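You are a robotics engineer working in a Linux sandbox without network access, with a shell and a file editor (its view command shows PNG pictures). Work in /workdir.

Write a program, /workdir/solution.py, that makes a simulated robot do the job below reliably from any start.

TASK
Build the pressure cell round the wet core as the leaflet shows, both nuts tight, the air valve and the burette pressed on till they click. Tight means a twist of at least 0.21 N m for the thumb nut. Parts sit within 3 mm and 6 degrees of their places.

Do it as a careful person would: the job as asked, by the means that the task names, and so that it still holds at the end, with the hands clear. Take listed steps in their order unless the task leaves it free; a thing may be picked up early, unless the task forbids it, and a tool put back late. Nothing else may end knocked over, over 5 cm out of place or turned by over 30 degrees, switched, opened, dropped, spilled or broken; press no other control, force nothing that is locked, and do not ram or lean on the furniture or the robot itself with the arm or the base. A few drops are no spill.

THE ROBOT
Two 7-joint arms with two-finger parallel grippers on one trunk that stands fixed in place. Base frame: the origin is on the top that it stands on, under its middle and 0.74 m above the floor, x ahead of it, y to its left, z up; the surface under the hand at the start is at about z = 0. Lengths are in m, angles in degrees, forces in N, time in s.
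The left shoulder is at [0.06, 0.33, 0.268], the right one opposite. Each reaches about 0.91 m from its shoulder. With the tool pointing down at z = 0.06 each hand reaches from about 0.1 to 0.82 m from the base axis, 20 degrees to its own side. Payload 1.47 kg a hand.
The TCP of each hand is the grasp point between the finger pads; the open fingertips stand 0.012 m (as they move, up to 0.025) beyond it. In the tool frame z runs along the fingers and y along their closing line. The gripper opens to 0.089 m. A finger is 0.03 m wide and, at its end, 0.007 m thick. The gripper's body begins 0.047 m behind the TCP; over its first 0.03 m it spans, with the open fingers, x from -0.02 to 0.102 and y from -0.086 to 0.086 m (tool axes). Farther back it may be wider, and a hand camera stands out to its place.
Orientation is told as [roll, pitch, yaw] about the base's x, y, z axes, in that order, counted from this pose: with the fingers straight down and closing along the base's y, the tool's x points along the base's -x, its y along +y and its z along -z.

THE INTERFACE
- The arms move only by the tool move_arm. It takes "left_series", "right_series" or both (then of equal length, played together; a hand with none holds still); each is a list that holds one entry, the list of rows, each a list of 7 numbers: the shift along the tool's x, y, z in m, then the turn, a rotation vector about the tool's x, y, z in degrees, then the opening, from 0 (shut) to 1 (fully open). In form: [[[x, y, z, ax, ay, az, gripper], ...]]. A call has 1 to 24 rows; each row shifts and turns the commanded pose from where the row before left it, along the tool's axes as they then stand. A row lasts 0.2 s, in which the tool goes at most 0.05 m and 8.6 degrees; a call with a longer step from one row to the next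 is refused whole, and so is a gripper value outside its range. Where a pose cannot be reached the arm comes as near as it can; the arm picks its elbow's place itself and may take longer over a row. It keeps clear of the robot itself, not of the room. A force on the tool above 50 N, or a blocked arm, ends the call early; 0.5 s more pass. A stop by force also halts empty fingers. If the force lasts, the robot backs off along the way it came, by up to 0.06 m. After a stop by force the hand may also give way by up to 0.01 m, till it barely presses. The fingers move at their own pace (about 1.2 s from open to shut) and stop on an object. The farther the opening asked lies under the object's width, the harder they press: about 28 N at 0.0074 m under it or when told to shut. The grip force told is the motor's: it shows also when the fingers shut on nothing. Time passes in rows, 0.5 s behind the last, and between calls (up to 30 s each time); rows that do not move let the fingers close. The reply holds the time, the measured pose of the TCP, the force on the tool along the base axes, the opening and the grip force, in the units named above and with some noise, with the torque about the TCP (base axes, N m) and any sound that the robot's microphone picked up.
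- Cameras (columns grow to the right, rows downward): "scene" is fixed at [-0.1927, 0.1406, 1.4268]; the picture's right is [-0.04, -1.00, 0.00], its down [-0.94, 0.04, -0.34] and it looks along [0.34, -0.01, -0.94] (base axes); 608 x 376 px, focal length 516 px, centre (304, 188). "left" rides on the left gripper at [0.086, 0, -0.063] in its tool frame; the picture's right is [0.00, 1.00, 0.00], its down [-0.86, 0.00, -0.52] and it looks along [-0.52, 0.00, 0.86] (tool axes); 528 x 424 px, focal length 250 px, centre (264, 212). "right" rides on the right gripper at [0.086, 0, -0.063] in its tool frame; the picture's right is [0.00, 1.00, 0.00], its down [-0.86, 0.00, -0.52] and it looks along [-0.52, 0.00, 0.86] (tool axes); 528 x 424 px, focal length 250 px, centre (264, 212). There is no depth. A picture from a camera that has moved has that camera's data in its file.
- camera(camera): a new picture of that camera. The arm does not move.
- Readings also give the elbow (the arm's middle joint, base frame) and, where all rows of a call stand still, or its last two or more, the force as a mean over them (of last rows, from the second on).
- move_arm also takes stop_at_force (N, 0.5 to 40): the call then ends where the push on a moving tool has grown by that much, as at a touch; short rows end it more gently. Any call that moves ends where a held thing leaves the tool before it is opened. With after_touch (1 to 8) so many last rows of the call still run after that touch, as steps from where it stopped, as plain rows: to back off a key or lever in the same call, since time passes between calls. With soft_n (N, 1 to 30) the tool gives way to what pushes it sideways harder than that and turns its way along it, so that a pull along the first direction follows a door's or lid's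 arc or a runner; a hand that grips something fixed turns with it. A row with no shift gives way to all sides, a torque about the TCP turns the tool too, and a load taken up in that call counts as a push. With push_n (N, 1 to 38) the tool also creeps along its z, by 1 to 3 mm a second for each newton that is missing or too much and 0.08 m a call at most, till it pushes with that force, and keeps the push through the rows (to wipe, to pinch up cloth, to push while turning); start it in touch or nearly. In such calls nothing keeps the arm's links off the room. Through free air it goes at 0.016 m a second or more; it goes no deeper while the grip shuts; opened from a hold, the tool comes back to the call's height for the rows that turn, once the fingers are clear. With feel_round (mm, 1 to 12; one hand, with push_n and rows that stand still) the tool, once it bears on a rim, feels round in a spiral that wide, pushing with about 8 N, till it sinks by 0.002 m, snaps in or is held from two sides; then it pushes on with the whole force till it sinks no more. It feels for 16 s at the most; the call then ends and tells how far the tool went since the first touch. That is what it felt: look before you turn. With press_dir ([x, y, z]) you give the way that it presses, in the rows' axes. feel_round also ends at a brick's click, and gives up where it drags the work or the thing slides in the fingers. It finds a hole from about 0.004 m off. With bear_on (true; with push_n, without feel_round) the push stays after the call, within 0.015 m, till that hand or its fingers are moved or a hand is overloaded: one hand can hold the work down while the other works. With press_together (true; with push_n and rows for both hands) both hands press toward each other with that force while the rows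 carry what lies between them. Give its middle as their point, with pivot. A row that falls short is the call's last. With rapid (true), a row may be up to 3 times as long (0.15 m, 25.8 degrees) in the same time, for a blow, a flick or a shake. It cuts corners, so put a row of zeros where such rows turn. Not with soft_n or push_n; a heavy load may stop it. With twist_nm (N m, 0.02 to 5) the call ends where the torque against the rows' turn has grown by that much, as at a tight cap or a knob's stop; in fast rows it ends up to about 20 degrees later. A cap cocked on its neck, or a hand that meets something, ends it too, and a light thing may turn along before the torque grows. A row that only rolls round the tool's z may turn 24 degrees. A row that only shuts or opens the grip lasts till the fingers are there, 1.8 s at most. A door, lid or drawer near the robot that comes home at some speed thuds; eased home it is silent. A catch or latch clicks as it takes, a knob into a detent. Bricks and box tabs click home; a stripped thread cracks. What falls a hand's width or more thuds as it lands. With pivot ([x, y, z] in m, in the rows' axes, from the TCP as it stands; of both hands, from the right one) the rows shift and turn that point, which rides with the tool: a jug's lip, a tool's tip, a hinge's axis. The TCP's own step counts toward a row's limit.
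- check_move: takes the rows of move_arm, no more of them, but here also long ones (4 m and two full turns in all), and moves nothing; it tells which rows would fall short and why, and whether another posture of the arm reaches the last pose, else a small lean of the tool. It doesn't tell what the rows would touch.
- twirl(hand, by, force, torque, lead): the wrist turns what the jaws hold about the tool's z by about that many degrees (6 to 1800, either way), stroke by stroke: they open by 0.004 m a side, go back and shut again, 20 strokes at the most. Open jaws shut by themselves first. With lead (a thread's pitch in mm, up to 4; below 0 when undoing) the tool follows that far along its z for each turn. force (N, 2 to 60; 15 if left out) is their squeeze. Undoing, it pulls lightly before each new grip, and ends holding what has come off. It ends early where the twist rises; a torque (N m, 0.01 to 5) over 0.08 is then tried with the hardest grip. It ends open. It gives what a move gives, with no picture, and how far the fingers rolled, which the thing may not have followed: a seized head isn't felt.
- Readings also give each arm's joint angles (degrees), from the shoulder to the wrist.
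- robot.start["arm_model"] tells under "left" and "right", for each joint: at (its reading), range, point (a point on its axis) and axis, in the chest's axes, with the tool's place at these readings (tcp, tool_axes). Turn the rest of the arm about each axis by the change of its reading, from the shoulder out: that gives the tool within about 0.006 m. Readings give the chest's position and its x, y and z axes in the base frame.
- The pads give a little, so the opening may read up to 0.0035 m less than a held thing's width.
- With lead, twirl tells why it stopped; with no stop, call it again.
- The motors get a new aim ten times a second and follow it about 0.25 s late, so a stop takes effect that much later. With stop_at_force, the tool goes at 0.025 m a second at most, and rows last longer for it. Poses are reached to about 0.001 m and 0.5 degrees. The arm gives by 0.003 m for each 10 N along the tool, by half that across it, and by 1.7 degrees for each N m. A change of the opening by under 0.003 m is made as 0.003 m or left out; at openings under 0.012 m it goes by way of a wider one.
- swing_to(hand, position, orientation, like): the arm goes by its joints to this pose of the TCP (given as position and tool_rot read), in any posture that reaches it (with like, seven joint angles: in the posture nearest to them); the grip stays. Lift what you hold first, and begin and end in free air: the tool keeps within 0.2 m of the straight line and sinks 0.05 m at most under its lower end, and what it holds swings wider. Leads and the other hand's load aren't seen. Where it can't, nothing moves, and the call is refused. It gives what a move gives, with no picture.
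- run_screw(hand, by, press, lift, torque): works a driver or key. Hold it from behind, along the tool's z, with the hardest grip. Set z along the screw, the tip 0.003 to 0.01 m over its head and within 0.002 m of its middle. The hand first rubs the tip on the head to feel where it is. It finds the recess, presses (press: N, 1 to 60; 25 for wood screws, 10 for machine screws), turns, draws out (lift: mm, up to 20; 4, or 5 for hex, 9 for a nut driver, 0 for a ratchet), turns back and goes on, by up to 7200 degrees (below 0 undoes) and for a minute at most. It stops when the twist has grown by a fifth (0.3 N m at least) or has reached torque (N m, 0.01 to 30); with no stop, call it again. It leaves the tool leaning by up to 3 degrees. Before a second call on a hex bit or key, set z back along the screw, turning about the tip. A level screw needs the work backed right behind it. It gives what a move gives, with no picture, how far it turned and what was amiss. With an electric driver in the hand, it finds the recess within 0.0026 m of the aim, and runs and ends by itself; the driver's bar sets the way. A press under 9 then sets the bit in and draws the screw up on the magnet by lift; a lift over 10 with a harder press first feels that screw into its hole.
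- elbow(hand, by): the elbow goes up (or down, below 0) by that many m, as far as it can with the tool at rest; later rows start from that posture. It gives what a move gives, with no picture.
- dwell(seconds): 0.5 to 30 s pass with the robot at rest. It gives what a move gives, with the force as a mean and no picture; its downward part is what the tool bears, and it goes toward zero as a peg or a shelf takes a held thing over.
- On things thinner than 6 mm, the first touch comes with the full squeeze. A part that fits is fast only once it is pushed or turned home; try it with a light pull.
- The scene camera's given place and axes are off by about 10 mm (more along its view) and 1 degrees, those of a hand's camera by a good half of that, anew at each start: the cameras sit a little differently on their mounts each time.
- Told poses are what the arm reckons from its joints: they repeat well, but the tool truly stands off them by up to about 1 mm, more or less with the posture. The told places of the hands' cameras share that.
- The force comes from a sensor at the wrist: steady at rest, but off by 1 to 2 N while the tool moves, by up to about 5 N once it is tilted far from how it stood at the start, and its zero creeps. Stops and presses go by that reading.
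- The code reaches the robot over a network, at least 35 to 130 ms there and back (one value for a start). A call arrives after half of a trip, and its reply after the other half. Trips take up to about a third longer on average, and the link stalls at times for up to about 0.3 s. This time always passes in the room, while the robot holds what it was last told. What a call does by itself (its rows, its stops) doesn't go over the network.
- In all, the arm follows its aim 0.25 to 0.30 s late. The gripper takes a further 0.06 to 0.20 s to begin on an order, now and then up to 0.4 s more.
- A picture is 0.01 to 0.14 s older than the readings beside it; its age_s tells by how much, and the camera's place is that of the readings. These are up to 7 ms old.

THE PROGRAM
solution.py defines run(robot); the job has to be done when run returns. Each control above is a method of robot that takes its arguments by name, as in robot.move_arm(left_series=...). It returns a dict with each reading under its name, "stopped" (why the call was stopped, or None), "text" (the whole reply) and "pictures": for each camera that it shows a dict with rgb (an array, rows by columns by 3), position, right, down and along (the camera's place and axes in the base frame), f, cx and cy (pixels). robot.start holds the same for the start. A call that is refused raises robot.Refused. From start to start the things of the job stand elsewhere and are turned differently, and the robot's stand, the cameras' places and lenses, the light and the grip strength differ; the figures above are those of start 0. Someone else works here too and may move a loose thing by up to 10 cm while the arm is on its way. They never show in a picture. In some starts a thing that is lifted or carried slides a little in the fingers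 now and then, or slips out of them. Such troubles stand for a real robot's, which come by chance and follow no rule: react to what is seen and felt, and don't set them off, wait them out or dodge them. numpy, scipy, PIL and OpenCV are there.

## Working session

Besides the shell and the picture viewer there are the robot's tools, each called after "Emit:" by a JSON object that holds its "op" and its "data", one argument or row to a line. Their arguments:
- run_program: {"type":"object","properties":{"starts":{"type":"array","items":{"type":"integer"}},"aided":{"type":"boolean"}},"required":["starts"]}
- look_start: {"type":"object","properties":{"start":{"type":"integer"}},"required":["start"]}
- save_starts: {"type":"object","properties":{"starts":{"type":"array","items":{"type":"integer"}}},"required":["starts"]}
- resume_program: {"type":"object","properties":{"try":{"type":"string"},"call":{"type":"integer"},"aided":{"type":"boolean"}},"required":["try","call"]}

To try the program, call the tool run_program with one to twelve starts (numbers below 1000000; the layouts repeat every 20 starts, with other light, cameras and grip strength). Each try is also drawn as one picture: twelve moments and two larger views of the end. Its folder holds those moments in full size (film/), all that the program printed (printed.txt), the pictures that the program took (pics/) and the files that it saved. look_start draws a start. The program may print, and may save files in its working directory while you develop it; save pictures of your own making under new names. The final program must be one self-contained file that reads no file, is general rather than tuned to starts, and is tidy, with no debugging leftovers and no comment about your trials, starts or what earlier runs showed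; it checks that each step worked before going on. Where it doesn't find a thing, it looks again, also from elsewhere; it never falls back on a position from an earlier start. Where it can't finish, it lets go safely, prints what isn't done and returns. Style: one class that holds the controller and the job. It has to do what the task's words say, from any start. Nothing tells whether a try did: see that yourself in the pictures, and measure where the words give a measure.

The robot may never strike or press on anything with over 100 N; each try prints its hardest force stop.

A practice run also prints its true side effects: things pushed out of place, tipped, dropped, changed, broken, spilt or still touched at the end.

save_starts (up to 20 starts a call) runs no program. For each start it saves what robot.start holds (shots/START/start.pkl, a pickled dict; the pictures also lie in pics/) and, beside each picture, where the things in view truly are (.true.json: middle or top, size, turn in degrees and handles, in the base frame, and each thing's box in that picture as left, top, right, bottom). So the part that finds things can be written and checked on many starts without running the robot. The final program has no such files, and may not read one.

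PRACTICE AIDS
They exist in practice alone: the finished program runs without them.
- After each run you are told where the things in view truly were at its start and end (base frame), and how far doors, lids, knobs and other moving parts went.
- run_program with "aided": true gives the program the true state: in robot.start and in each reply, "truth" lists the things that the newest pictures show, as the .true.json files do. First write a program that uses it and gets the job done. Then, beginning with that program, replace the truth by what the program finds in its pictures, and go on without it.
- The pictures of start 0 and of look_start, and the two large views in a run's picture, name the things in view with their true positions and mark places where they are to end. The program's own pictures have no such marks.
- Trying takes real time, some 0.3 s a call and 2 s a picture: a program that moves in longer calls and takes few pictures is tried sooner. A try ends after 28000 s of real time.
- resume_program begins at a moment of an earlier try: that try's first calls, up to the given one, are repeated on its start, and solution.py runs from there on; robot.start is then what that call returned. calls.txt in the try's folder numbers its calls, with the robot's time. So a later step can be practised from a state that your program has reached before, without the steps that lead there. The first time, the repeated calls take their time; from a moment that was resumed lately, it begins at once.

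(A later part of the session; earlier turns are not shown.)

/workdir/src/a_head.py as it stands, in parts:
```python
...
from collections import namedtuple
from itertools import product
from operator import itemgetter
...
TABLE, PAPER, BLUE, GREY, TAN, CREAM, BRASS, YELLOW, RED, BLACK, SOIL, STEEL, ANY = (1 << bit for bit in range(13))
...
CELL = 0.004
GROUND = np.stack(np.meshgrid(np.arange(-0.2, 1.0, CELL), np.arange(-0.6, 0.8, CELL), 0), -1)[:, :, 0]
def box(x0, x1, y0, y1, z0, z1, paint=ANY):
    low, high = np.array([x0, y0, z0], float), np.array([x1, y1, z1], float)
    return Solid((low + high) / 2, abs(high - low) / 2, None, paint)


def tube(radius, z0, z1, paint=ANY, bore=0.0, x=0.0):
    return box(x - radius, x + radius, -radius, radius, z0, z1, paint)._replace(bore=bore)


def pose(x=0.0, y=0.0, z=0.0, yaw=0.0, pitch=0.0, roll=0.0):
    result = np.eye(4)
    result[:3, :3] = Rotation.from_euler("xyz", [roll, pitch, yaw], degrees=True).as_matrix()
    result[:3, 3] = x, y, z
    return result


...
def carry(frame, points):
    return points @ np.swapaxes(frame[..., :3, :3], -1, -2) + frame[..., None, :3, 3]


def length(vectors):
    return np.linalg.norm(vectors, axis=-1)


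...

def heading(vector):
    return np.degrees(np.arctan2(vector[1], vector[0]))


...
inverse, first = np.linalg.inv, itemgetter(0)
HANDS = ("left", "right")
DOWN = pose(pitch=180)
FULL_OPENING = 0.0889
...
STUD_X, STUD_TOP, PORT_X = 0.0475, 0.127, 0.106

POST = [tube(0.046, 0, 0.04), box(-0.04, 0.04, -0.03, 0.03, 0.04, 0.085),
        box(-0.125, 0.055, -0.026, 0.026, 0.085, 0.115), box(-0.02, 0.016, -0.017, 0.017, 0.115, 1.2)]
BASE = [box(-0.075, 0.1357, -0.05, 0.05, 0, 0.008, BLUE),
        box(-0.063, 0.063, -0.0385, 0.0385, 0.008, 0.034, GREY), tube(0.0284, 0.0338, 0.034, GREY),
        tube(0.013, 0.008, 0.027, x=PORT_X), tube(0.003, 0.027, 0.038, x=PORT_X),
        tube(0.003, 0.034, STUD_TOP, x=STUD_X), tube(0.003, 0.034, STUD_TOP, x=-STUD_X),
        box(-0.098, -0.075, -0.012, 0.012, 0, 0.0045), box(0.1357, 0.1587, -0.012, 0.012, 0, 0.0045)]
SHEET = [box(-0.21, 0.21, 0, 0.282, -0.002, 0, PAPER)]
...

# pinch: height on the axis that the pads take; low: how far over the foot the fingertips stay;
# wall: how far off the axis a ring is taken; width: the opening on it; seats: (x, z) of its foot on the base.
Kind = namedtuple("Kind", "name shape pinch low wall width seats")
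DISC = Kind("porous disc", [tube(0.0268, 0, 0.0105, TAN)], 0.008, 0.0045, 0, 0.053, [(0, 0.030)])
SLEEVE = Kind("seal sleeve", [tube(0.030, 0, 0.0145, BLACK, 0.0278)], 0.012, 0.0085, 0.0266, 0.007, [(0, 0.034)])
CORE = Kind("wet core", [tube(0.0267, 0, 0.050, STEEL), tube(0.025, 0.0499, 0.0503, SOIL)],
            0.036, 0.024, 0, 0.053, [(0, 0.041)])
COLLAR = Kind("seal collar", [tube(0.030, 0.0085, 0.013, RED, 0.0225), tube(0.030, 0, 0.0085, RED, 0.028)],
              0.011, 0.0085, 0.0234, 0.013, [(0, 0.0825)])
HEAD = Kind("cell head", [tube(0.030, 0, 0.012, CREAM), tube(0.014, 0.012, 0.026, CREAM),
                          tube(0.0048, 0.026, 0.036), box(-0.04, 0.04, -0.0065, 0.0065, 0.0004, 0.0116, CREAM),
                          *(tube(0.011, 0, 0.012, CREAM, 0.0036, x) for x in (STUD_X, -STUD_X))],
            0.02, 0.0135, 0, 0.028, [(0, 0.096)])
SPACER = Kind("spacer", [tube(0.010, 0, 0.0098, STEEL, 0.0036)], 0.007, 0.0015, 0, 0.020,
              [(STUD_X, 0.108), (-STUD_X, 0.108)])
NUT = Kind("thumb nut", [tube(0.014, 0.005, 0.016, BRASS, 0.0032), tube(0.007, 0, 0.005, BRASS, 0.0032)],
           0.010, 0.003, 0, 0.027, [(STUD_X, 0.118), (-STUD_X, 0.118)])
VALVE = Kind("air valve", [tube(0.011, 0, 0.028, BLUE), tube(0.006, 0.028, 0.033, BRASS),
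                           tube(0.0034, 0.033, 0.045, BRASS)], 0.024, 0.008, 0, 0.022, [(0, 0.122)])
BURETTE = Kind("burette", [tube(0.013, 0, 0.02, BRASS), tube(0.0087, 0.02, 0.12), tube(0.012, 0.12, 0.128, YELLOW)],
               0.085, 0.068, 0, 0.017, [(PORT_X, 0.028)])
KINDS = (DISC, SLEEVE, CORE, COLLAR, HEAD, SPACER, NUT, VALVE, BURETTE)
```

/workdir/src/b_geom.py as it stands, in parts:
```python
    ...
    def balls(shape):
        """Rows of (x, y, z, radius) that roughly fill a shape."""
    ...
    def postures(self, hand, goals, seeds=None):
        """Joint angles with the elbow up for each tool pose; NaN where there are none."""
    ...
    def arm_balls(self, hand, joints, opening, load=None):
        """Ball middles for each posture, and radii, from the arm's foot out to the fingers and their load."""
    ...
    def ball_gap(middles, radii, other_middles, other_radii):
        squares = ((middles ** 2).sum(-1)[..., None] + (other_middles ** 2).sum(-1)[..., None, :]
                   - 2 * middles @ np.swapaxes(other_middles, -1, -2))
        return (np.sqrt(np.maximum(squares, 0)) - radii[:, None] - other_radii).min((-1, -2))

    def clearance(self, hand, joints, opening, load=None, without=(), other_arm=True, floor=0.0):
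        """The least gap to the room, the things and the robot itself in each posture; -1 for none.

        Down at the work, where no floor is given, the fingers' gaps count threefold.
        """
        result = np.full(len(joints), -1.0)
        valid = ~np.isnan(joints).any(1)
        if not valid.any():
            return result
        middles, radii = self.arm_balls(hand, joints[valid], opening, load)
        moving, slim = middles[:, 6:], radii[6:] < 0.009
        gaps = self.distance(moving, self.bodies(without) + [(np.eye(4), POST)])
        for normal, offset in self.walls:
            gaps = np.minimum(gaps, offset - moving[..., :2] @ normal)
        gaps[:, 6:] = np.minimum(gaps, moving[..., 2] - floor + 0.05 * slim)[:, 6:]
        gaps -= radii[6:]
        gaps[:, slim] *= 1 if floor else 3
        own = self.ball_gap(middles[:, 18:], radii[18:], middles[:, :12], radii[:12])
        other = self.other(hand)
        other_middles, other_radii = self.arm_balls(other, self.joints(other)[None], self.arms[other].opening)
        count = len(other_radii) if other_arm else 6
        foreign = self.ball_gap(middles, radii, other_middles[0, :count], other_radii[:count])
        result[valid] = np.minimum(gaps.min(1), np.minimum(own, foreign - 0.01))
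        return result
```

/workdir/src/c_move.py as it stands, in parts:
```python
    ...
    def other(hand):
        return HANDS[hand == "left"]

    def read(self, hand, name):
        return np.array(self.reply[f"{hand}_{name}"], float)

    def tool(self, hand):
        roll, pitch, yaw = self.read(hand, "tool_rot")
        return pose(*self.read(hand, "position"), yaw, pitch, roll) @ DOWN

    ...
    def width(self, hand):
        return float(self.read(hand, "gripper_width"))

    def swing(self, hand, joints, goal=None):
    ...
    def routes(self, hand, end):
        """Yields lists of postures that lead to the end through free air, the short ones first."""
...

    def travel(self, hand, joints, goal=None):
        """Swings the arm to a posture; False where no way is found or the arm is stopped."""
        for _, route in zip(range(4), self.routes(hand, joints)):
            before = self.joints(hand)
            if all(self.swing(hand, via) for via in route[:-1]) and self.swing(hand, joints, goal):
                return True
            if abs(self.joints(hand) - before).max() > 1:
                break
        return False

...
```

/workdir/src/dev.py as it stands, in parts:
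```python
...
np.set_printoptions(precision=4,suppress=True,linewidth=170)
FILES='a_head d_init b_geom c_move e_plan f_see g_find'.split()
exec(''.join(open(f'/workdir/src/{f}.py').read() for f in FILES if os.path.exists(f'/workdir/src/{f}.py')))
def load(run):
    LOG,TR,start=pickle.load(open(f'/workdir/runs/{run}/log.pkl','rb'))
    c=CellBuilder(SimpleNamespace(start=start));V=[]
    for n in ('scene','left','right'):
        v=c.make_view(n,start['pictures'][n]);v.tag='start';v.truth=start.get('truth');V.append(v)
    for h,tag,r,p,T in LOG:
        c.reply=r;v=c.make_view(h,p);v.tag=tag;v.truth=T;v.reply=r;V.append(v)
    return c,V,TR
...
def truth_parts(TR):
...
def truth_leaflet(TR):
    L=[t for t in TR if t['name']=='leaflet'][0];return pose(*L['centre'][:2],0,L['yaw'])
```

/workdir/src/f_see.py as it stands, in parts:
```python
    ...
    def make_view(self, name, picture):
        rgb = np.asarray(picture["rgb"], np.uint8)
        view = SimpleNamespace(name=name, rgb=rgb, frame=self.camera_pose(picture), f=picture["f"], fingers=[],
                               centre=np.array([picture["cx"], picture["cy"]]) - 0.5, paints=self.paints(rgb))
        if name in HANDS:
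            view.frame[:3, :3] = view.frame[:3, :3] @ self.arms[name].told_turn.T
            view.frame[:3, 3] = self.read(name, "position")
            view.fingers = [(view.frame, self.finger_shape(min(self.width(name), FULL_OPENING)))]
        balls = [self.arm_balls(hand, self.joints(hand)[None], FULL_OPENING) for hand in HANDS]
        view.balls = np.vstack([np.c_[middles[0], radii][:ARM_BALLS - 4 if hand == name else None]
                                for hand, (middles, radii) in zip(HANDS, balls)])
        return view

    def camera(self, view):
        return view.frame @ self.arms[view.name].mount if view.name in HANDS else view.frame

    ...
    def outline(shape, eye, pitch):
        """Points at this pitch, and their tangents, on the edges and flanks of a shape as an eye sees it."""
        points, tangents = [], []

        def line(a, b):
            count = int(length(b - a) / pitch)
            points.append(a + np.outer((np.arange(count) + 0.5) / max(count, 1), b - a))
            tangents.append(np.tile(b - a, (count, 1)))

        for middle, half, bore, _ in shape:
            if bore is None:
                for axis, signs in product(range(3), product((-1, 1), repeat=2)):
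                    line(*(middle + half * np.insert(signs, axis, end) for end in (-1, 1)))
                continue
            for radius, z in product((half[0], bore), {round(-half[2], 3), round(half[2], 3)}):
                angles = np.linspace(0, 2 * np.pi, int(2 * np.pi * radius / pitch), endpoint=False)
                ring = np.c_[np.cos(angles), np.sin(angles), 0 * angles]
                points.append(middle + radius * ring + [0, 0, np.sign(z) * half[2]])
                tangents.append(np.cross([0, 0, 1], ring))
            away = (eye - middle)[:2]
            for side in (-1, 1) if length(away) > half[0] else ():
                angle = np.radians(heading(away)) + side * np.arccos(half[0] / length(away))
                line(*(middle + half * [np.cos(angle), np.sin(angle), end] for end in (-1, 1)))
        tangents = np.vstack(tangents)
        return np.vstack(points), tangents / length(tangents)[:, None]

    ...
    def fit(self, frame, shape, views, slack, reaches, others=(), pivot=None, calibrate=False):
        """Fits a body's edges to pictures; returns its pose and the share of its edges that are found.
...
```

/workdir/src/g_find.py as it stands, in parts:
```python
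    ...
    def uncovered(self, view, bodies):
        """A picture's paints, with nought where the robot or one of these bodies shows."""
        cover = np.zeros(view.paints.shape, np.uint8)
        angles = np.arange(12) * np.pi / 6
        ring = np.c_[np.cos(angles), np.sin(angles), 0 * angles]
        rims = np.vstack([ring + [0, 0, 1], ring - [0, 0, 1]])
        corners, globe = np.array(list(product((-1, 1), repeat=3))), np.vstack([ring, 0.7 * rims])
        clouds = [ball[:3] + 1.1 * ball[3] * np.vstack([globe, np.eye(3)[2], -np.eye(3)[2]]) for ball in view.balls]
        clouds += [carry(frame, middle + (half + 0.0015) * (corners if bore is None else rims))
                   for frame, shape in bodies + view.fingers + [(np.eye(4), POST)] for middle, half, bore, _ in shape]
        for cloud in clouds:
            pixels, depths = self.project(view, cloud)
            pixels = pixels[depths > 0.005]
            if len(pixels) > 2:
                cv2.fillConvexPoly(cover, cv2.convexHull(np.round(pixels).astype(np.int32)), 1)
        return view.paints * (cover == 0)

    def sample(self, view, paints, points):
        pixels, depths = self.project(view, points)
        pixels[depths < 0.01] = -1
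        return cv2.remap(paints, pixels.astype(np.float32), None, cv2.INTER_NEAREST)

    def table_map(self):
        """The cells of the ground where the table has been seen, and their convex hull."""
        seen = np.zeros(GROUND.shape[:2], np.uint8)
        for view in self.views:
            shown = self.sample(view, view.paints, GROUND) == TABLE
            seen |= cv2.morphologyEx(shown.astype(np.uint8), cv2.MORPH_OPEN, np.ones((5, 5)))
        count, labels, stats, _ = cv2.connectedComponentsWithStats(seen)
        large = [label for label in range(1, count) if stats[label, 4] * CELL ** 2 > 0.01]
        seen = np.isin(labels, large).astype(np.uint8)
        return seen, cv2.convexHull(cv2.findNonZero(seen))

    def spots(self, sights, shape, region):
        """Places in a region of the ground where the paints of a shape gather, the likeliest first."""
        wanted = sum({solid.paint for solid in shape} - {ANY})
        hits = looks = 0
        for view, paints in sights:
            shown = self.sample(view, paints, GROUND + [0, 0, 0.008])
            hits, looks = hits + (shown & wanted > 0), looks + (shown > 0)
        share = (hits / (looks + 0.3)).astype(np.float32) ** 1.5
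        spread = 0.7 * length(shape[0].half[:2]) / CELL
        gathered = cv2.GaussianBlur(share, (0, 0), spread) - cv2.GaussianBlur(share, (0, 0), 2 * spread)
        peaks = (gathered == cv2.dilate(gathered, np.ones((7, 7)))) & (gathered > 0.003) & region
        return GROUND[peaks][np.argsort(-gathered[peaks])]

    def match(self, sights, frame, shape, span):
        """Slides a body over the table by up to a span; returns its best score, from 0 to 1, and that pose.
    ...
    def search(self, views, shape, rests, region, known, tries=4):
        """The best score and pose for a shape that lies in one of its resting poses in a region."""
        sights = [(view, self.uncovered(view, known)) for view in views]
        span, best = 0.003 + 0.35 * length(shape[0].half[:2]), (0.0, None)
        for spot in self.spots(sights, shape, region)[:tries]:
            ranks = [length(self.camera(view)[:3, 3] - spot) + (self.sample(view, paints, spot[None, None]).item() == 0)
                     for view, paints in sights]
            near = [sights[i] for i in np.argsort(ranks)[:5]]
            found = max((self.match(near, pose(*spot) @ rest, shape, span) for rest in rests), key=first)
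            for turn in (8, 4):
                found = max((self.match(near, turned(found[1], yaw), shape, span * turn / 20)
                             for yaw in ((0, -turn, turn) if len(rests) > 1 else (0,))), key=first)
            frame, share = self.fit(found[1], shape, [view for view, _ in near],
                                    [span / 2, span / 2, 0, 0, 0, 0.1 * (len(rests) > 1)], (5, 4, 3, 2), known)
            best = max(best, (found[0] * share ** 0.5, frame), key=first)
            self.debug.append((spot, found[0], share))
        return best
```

```bash
cd /workdir/src; python - <<'E'
s=open('a_head.py').read()
i=s.index('SHEET = ');j=s.index('# pinch')
s=s[:i]+'''SHEET = [box(-0.21, 0.21, 0, 0.3, -0.002, 0, PAPER)]
SHEET_LEAN, SHEET_FOLD = pose(roll=62), pose(y=0.3, roll=-141)

'''+s[j:]
s=s.replace('''POST = [''','''REST = np.array([0.0, -62, 0, 110, 0, 132, 0])
SURVEY = (("right", 0.42, 0.08, 70), ("right", 0.13, -0.14, 170), ("left", 0.55, 0.28, -60),
          ("left", 0.28, 0.48, -120), ("left", 0.2, 0.15, -150))
WIDER_SURVEY = (("left", 0.72, 0.3, 0), ("left", 0.55, 0.55, 30), ("right", 0.3, -0.2, 100),
                ("right", 0.05, -0.12, 150), ("left", 0.1, 0.15, -120), ("right", 0.45, 0.1, 0))

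FOOT = [tube(0.066, 0, 0.02)]
POST = [''')
i=s.index('# pinch');j=s.index('KINDS = ')
s=s[:i]+'''# pinch: height on the axis that the pads take; low: how far over the foot the fingertips stay;
# wall: how far off the axis a ring is taken; width: the opening on it; seats: (x, z) of its foot
# on the base; lead: how far over its seat it first meets what it goes into or onto.
Kind = namedtuple("Kind", "name shape pinch low wall width seats lead")
DISC = Kind("porous disc", [tube(0.0268, 0, 0.0105, TAN)], 0.008, 0.0045, 0, 0.053, [(0, 0.030)], 0.004)
SLEEVE = Kind("seal sleeve", [tube(0.030, 0, 0.0145, BLACK, 0.0278)],
              0.012, 0.0085, 0.0266, 0.007, [(0, 0.034)], 0.0065)
CORE = Kind("wet core", [tube(0.0267, 0, 0.050, STEEL), tube(0.025, 0.0499, 0.0503, SOIL)],
            0.036, 0.024, 0, 0.053, [(0, 0.041)], 0.0075)
COLLAR = Kind("seal collar", [tube(0.030, 0.0085, 0.013, RED, 0.0225), tube(0.030, 0, 0.0085, RED, 0.028)],
              0.011, 0.0085, 0.0234, 0.013, [(0, 0.0825)], 0.0085)
HEAD = Kind("cell head", [tube(0.030, 0, 0.012, CREAM), tube(0.014, 0.012, 0.026, CREAM),
                          tube(0.0048, 0.026, 0.036), box(-0.04, 0.04, -0.0065, 0.0065, 0.0004, 0.0116, CREAM),
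                          *(tube(0.011, 0, 0.012, CREAM, 0.0036, x) for x in (STUD_X, -STUD_X))],
            0.02, 0.0135, 0, 0.028, [(0, 0.096)], 0.031)
SPACER = Kind("spacer", [tube(0.010, 0, 0.0098, STEEL, 0.0036)],
              0.007, 0.0015, 0, 0.020, [(STUD_X, 0.108), (-STUD_X, 0.108)], 0.019)
NUT = Kind("thumb nut", [tube(0.014, 0.005, 0.016, BRASS, 0.0032), tube(0.007, 0, 0.005, BRASS, 0.0032)],
           0.010, 0.003, 0, 0.027, [(STUD_X, 0.124), (-STUD_X, 0.124)], 0.003)
VALVE = Kind("air valve", [tube(0.011, 0, 0.028, BLUE), tube(0.006, 0.028, 0.033, BRASS),
                           tube(0.0034, 0.033, 0.045, BRASS)], 0.024, 0.008, 0, 0.022, [(0, 0.122)], 0.01)
BURETTE = Kind("burette", [tube(0.013, 0, 0.02, BRASS), tube(0.0087, 0.02, 0.12), tube(0.012, 0.12, 0.128, YELLOW)],
               0.085, 0.068, 0, 0.017, [(PORT_X, 0.028)], 0.01)
'''+s[j:]
s+='''SEARCH_ORDER = (HEAD, CORE, DISC, COLLAR, SLEEVE, VALVE, BURETTE, NUT, SPACER)


class Unfinished(Exception):
    """A step that could not be done."""
'''
s=s.replace('''def heading(''','''def height(shape):
    return max(solid.middle[2] + solid.half[2] for solid in shape)


def heading(''')
open('a_head.py','w').write(s)

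s=open('f_see.py').read()
s=s.replace('''            view.frame[:3, :3] = view.frame[:3, :3] @ self.arms[name].told_turn.T
            view.frame[:3, 3] = self.read(name, "position")
''','''            view.frame = self.tool(name)
''').replace('''    def camera(self, view):''','''    def look(self, hand):
        self.views.append(self.make_view(hand, self.robot.camera(camera=hand)["pictures"][hand]))
        return self.views[-1]

    def camera(self, view):''')
open('f_see.py','w').write(s)

s=open('b_geom.py').read()
s=s.replace('without=(), other_arm=True, floor=0.0','without=(), planning=False, floor=0.0')
s=s.replace('''        Down at the work, where no floor is given, the fingers' gaps count threefold.
''','''        Down at the work, where no floor is given, the fingers' gaps count threefold.
        In planning, the other arm is taken to be parked.
''')
s=s.replace('self.bodies(without) + [(np.eye(4), POST)]','self.bodies(without)')
i=s.index('        other = self.other(hand)')
s=s[:i]+'''        other = self.other(hand)
        posture = REST if planning and not self.arms[other].parked else self.joints(other)
        other_middles, other_radii = self.arm_balls(other, posture[None], self.arms[other].opening)
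        foreign = self.ball_gap(middles, radii, other_middles[0], other_radii)
        result[valid] = np.minimum(gaps.min(1), np.minimum(own, foreign - 0.03))
        return result
'''
open('b_geom.py','w').write(s)

s=open('c_move.py').read()
i=s.index('    def travel(')
s=s[:i]+'''    def swing_along(self, hand, joints, goal=None):
        """Swings the arm to a posture through free air; False where no way is found or the arm is stopped."""
        for _, route in zip(range(3), self.routes(hand, joints)):
            before, vias = self.joints(hand), []
            for start, end in zip([before] + route, route):
                vias += list(np.linspace(start, end, int(abs(end - start)[0] / 70) + 2)[1:])
            if all(self.swing(hand, via) for via in vias[:-1]) and self.swing(hand, joints, goal):
                return True
            if abs(self.joints(hand) - before).max() > 1:
                break
        return False

    def park(self, hand):
        """Draws an arm back over its own foot."""
        arm = self.arms[hand]
        if not arm.parked:
            rests = np.array([[bearing, *REST[1:6], roll] for bearing in range(-45, 46, 15)
                              for roll in (self.joints(hand)[6], -130, 0, 130)])
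            merits = np.minimum(self.clearance(hand, rests, arm.opening, planning=True), 0.08)
            merits -= 2e-4 * abs(rests[:, 0]) + 3e-5 * abs(rests[:, 6] - self.joints(hand)[6])
            arm.parked = any(self.swing_along(hand, rests[best]) for best in np.argsort(-merits)[:3])
        return arm.parked

    def travel(self, hand, joints, goal):
        """Parks the other arm and swings this one to a tool pose, in the given posture."""
        if not self.park(self.other(hand)) and not self.arms[hand].load and self.park(hand):
            self.park(self.other(hand))
        self.arms[hand].parked = False
        return self.swing_along(hand, joints, goal)

    def look_at(self, hand, target, distance, bearing, slant):
        """Takes a picture of a point from about this side; None where no such place is free."""
        goals = [pose(*target, bearing + turn, -lean) @ DOWN @ pose(z=-distance - back, yaw=90)
                 @ inverse(self.arms[hand].mount)
                 for turn in (0, 20, -20, 45, -45, 80, -80, 130, -130, 180)
                 for back in (0, 0.06) for lean in (slant, 25, 40)]
        joints = self.postures(hand, goals)
        gaps = self.clearance(hand, joints, self.arms[hand].opening, planning=True, floor=self.floor)
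        for best in np.flatnonzero(gaps > 0.03)[:12:4]:
            if self.travel(hand, joints[best], goals[best]):
                return self.look(hand)
        return None
'''
open('c_move.py','w').write(s)

s=open('g_find.py').read()
s=s.replace(' + [(np.eye(4), POST)] for middle',' for middle')
i=s.index('    def table_map');j=s.index('    def spots')
s=s[:i]+s[j:]
s=s.replace('share = (hits / (looks + 0.3)).astype(np.float32) ** 1.5','share = (region * hits / (looks + 0.3)).astype(np.float32) ** 1.5')
s=s.replace('''            self.debug.append((spot, found[0], share))
''','')
s+='''
    def map_table(self, views):
        """Notes where the table shows, and takes its far edges for walls."""
        seen = np.zeros(GROUND.shape[:2], np.uint8)
        for view in views:
            shown = self.sample(view, view.paints, GROUND) == TABLE
            seen |= cv2.morphologyEx(shown.astype(np.uint8), cv2.MORPH_OPEN, np.ones((5, 5)))
        _, labels, stats, _ = cv2.connectedComponentsWithStats(seen)
        seen &= stats[labels, 4] * CELL ** 2 > 0.01
        if seen.any():
            self.table = cv2.fillConvexPoly(0 * seen, cv2.convexHull(cv2.findNonZero(seen)), 1) > 0
        free = [GROUND[seen > 0][:, :2]] + [view.balls[:, :2] + side * view.balls[:, 3:]
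                                            for view in views for side in product((-0.7, 0.7), repeat=2)]
        corners = cv2.approxPolyDP(cv2.convexHull(np.vstack(free).astype(np.float32)), 0.005, True)[:, 0]
        sides = np.roll(corners, -1, 0) - corners
        normals = sides[:, ::-1] * [1, -1] / length(sides)[:, None]
        self.walls = [(normal, normal @ corner) for normal, corner in zip(normals, corners)
                      if -75 < heading(normal) < 115]

    def survey(self, places):
        """Looks at the table from high up; places that are shut off get a second chance as more is seen."""
        for _ in range(2):
            left = []
            for hand, x, y, bearing in places:
                if not self.look_at(hand, (x, y, 0), 0.47, bearing, 12):
                    left.append((hand, x, y, bearing))
                elif self.base is None:
                    self.map_table(self.views + [self.overview])
            places = left

    def find_fixed(self, name, shape, rests, least):
        for places in ((), WIDER_SURVEY):
            self.survey(places)
            score, frame = self.search(self.views, shape, rests, self.table, self.bodies(), 3)
            if score > least:
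                return frame
        raise Unfinished(f"the {name} was not found")

    def learn_room(self):
        """Finds the table, the leaflet and the base, and on the base how the hands' cameras sit."""
        self.views = [self.make_view(hand, self.robot.start["pictures"][hand]) for hand in HANDS]
        self.map_table(self.views + [self.overview])
        self.survey(SURVEY)
        yaws = range(0, 360, 15)
        self.leaflet = self.find_fixed("leaflet", SHEET, [pose(yaw=yaw) @ SHEET_LEAN @ pose(y=-0.1) @ pose(y=0.1) for yaw in yaws], 0.15)
        base = self.find_fixed("base", BASE, [pose(yaw=yaw) @ pose(-0.03) for yaw in yaws], 0.25)
        self.map_table(self.views)
        self.base, self.floor, slack = base, 0.16, [0.01, 0.01, 0, 0, 0, 0.05]
        middle = (base @ pose(0.03, 0, 0.03))[:3, 3]
        for hand in sorted(HANDS, key=lambda hand: self.arms[hand].parked):
            bearing = heading(middle - self.arms[hand].shoulder)
            for turn, slant, distance in ((60, 30, 0.29), (140, 10, 0.27), (220, 40, 0.33), (300, 28, 0.29)):
                self.look_at(hand, middle, distance, bearing + turn, slant)
        self.base, share = self.fit(base, BASE, self.views, slack, (14, 12, 10, 8, 6, 4, 3, 3, 2, 2), calibrate=True)
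        if share < 0.55:
            raise Unfinished("the base could not be measured")
        self.leaflet = self.fit(self.leaflet, SHEET, self.views, slack, (8, 5, 3, 2))[0]
        self.map_table(self.views)

    @staticmethod
    def rests(kind, tumbled):
        """The poses in which a part may lie about a spot on the table."""
        radius, tall = kind.shape[0].half[0], height(kind.shape)
        middle = 0.014 if kind is VALVE else 0.01 if kind is BURETTE else tall / 2
        upright = [pose(yaw=yaw) for yaw in range(0, 180 if kind is HEAD else 1, 20)]
        lying = [pose(0, 0, radius, yaw, 90) @ pose(z=-middle) for yaw in range(0, 360, 20)]
        if not tumbled or kind is HEAD or kind is DISC or kind is SLEEVE:
            return lying if kind is VALVE and not tumbled else upright
        flipped = [pose(z=tall, roll=180)] if kind in (CORE, COLLAR, NUT) else []
        return upright + flipped + lying * (kind is not COLLAR)

    def spot_parts(self):
        """Searches the present pictures for the parts whose places aren't known; returns those still missing."""
        for part in self.parts:
            if part.pose is None:
                region = self.table & (self.distance(GROUND, self.bodies()) > 0.002)
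                score, frame = self.search(self.views, part.shape, self.rests(part.kind, part.tumbled),
                                           region, self.bodies(), 5)
                part.pose = frame if score > 0.38 else None
        return [part for part in self.parts if part.pose is None]

    def find_parts(self, hand):
        """Looks for missing parts: near where they last were, then over the whole table."""
        for part in self.spot_parts():
            for turn in (180, 90, 270, 0) if part.last is not None else ():
                if part.pose is None:
                    bearing = heading(part.last - self.arms[hand].shoulder) + turn
                    if self.look_at(hand, part.last * [1, 1, 0], 0.33, bearing, 25):
                        self.spot_parts()
        for place in SURVEY + WIDER_SURVEY:
            if any(part.pose is None for part in self.parts):
                self.survey([place])
                self.spot_parts()

    def lose(self, part, place, tumbled=False):
        """Notes that a part is no longer where it was, so that the pictures taken so far don't count."""
        part.pose, part.last, part.tumbled = None, place[:3, 3], part.tumbled or tumbled
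        self.views = [] if tumbled else self.views[-1:]

    def recheck(self, view, wanted):
        """Checks that the loose parts in a picture are still there, and measures the wanted one anew."""
        for part in self.parts:
            if part.pose is None or part.seated:
                continue
            others = self.bodies([part])
            paints = self.uncovered(view, others)
            marks = carry(part.pose, np.array([solid.middle + solid.half * side for solid in part.shape
                                               for side in product((-1, 1), repeat=3)]))
            if (self.sample(view, paints, marks[None]) > 0).mean() < 0.7:
                continue
            score, frame = self.match([(view, paints)], part.pose, part.shape, 0.008)
            if score < 0.12:
                self.lose(part, part.pose)
            elif part is wanted:
                part.pose = self.fit(frame, part.shape, [view], self.slack(part, 0.003, 0), (6, 4, 3, 2), others)[0]

    def slack(self, part, across, up):
        return [across, across, up, 0, 0, 0.1 * (part.kind is HEAD or self.lying(part))]
'''
s=s.replace(' @ pose(y=-0.1) @ pose(y=0.1) for yaw in yaws]',' for yaw in yaws]').replace('[pose(yaw=yaw) @ SHEET_LEAN for','[pose(yaw=yaw) @ pose(y=-0.08) @ SHEET_LEAN for')
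open('g_find.py','w').write(s)
E
cat > d_init.py <<'E'


class CellBuilder:
    """The controller and the job."""

    def __init__(self, robot):
        self.robot, self.reply = robot, robot.start
        self.chest = np.array(robot.start["chest position"], float)
        self.arms = {}
        for hand, side in zip(HANDS, (1, -1)):
            model = robot.start["arm_model"][hand]
            self.arms[hand] = SimpleNamespace(
                model=model, side=side, shoulder=self.chest + model["point"][1], aim=self.tool(hand),
                opening=min(self.width(hand), FULL_OPENING), load=None, parked=False,
                mount=inverse(self.tool(hand)) @ self.camera_pose(robot.start["pictures"][hand]))
        self.overview = self.make_view("scene", robot.start["pictures"]["scene"])
        self.base = self.leaflet = None
        self.table = np.ones(GROUND.shape[:2], bool)
        self.floor = 0.28
        self.walls, self.views = [], []
        self.parts = [SimpleNamespace(kind=kind, shape=kind.shape, pose=None, last=None, grasp=None,
                                      tumbled=False, seated=False) for kind in SEARCH_ORDER for _ in kind.seats]

    @staticmethod
    def camera_pose(picture):
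        result = pose(*picture["position"])
        axes = np.transpose([picture["right"], picture["down"], picture["along"]])
        result[:3, :3] = Rotation.from_matrix(axes).as_matrix()
        return result

    def bodies(self, without=()):
        """What stands on the table, as far as it is known."""
        result = [(part.pose, part.shape) for part in self.parts
                  if part.pose is not None and not any(part is skipped for skipped in without)]
        result += [(np.eye(4), POST)] + [(pose(*arm.shoulder[:2]), FOOT) for arm in self.arms.values()]
        if self.base is not None:
            result.append((self.base, BASE))
        if self.leaflet is not None:
            result += [(self.leaflet, SHEET), (self.leaflet @ SHEET_FOLD, SHEET)]
        return result
E
python - <<'E'
s=open('/workdir/src/a_head.py').read()
s=s.replace('''Kind = namedtuple("Kind", "name shape pinch low wall width seats lead")''','''Kind = make_dataclass("Kind", "name shape pinch low wall width seats lead".split(), eq=False)''').replace('from itertools','from dataclasses import make_dataclass\nfrom itertools')
s=s.replace('''BASE = [''','''BASE = [''')
open('/workdir/src/a_head.py','w').write(s)
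s=open('/workdir/src/dev.py').read()
s=s.replace("return pose(*L['centre'][:2],0,L['yaw'])","return pose(*L['centre'][:2],0,L['yaw'])@pose(y=-0.095)@SHEET_LEAN").replace('f_see g_find','f_see g_find h_job')
open('/workdir/src/dev.py','w').write(s)
E
cat > t5.py <<'E'
from dev import *
class B(CellBuilder):
    def survey(s,p): s.views+=s.pend.pop(0) if s.pend else [];s.map_table(s.views+[s.overview])
    def look_at(s,*a):
        if s.cal: s.views.append(s.cal.pop(0))
    def search(s,*a):
        r=CellBuilder.search(s,*a);s.sc.append(float(round(r[0],2)));return r
for s in sys.argv[1:]:
    c,V,TR=load(s if '_' in s else f'017_start{s}');c.__class__=B;c.pend=[[v for v in V if v.tag=='survey']];c.cal=[v for v in V if v.tag=='cal'];c.sc=[];c.reply=c.robot.start;t=time.time()
    c.map_table(V[:3]);w0=[(round(heading(n)),round(float(o),2)) for n,o in c.walls]
    try: c.learn_room()
    except Unfinished as e: print(s,e,c.sc);continue
    E=c.leaflet@inverse(truth_leaflet(TR));print(s,'leaflet',((c.leaflet-truth_leaflet(TR))[:2,3]*1000).round(),round(heading(E[:2,0]),1),'base',c.base[:2,3],round(heading(c.base[:2,0])),round(time.time()-t))
    L=truth_leaflet(TR);n=L[:2,1]/length(L[:2,1]);print('   walls',w0,'->',[(round(heading(n)),round(float(o),2)) for n,o in c.walls],'leaflet back',round(heading(n)),round(n@L[:2,3]+0.19,2))
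    c.spot_parts();tp=truth_parts(TR)
    print('   ',c.sc,[None if p.pose is None else round(min(length((q.pose-p.pose)[:2,3]) for q in tp if q.kind is p.kind)*1000) for p in c.parts],round(time.time()-t))
E
(python t5.py 40 41 42 43 44 > o1.txt &  python t5.py 45 46 47 48 49 > o2.txt; wait); cat o1.txt o2.txt
```

```text
40 leaflet [ 1. -0.] -0.4 base [0.4135 0.1808] -135 5
   walls [(89, 0.8), (-46, 0.6), (-31, 0.77), (0, 1.0), (45, 1.08)] -> [(90, 0.8), (-66, 0.59), (-45, 0.59), (0, 1.0), (44, 1.06)] leaflet back -40 0.58
    [0.4, 0.52, 0.68, 0.67, 0.69, 0.59, 0.64, 0.64, 0.45, 0.78, 0.58, 0.17, 0.17] [1, 1, 3, 3, 3, 1, 2, 2, 2, None, None] 15
41 leaflet [ 1. -1.] -0.3 base [0.414  0.1803] -135 5
   walls [(45, 1.07), (52, 1.04), (90, 0.8), (-69, 0.52), (-44, 0.6), (0, 1.0), (14, 1.08)] -> [(90, 0.8), (-46, 0.6), (-45, 0.6), (-32, 0.75), (0, 1.0), (43, 1.06), (47, 1.05)] leaflet back -41 0.59
    [0.4, 0.48, 0.68, 0.67, 0.76, 0.53, 0.69, 0.61, 0.57, 0.77, 0.72, 0.71, 0.49] [1, 3, 2, 1, 2, 1, 2, 1, 2, 2, 3] 13
42 leaflet [ 2. -1.] -0.3 base [0.4135 0.1806] -135 4
   walls [(36, 1.1), (46, 1.07), (55, 1.05), (89, 0.8), (-45, 0.61), (-1, 0.99)] -> [(90, 0.8), (-59, 0.6), (-45, 0.59), (-41, 0.65), (0, 1.0), (44, 1.06), (50, 1.05)] leaflet back -49 0.53
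    [0.34, 0.48, 0.59, 0.64, 0.71, 0.51, 0.54, 0.65, 0.52, 0.78, 0.57, 0.81, 0.62] [2, 1, 2, 2, 2, 2, 2, 2, 2, 1, 4] 12
43 leaflet [-0. -4.] 0.2 base [0.4136 0.1801] -135 4
   walls [(90, 0.8), (102, 0.69), (-46, 0.59), (-39, 0.67), (0, 1.0), (45, 1.05)] -> [(90, 0.8), (102, 0.69), (-56, 0.6), (-45, 0.6), (-1, 0.99), (43, 1.06), (46, 1.05)] leaflet back -49 0.53
    [0.42, 0.55, 0.7, 0.73, 0.72, 0.56, 0.7, 0.6, 0.56, 0.76, 0.63, 0.79, 0.67] [1, 2, 1, 2, 3, 2, 3, 3, 1, 0, 2] 13
44 leaflet [ 0. -2.] -0.3 base [0.414  0.1804] -135 5
   walls [(91, 0.79), (-52, 0.48), (-27, 0.81), (0, 1.0), (30, 1.09), (44, 1.05)] -> [(90, 0.8), (-48, 0.6), (-44, 0.6), (0, 1.0), (42, 1.07), (46, 1.06), (63, 1.02)] leaflet back -44 0.54
    [0.41, 0.51, 0.7, 0.61, 0.74, 0.64, 0.69, 0.71, 0.59, 0.84, 0.79, 0.62, 0.36] [1, 1, 1, 2, 3, 1, 2, 1, 1, 2, None] 14
45 leaflet [ 1. -3.] -0.2 base [0.3434 0.1094] -135 4
   walls [(40, 0.97), (43, 0.96), (50, 0.95), (90, 0.74), (113, 0.46), (-56, 0.65), (-43, 0.62), (0, 1.0)] -> [(-47, 0.6), (-45, 0.6), (0, 1.0), (43, 0.97), (46, 0.95), (79, 0.86), (84, 0.83)] leaflet back -43 0.58
    [0.4, 0.39, 0.65, 0.66, 0.73, 0.56, 0.51, 0.52, 0.14, 0.58, 0.35, 0.58, 0.5] [1, 2, 1, 3, 2, 1, None, 2, None, 2, 4] 15
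46 leaflet [ 0. -3.] 0.2 base [0.4134 0.1805] -135 5
   walls [(44, 1.06), (90, 0.8), (114, 0.54), (-70, 0.54), (-47, 0.58), (-45, 0.61), (0, 1.0)] -> [(90, 0.8), (115, 0.54), (-45, 0.6), (0, 1.0), (45, 1.05)] leaflet back -49 0.52
    [0.41, 0.45, 0.66, 0.73, 0.7, 0.54, 0.62, 0.52, 0.52, 0.83, 0.69, 0.79, 0.75] [3, 2, 2, 2, 1, 2, 1, 1, 1, 2, 3] 13
47 leaflet [ 0. -2.] -0.1 base [0.4141 0.1808] -135 3
   walls [(90, 0.8), (-45, 0.61), (0, 1.0), (44, 1.05), (47, 1.04)] -> [(86, 0.84), (-45, 0.6), (0, 1.0), (41, 1.07), (49, 1.05)] leaflet back -43 0.57
    [0.4, 0.46, 0.56, 0.57, 0.68, 0.54, 0.64, 0.63, 0.44, 0.74, 0.64, 0.71, 0.6] [2, 2, 1, 1, 1, 1, 3, 1, 1, 3, 3] 12
48 leaflet [ 0. -1.] -0.1 base [0.343  0.1101] -135 4
   walls [(41, 0.97), (45, 0.95), (90, 0.74), (106, 0.55), (115, 0.47), (-52, 0.6), (-45, 0.59), (0, 0.99)] -> [(83, 0.83), (87, 0.85), (-45, 0.59), (-42, 0.63), (1, 1.0), (41, 0.98), (46, 0.96)] leaflet back -46 0.55
    [0.38, 0.34, 0.66, 0.62, 0.71, 0.49, 0.6, 0.53, 0.4, 0.76, 0.7, 0.68, 0.67] [1, 3, 1, 3, 3, 1, 2, 1, 0, 2, 2] 13
49 leaflet [ 4. -3.] 0.7 base [0.4144 0.1805] -135 5
   walls [(90, 0.8), (-47, 0.58), (-43, 0.62), (-1, 0.99), (43, 1.07), (47, 1.05)] -> [(90, 0.8), (-45, 0.6), (-14, 0.92), (0, 1.0), (43, 1.06), (47, 1.05)] leaflet back -46 0.57
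    [0.37, 0.36, 0.64, 0.65, 0.73, 0.47, 0.64, 0.64, 0.54, 0.77, 0.76, 0.79, 0.78] [1, 2, 2, 2, 3, 1, 1, 1, 1, 2, 2] 13
```

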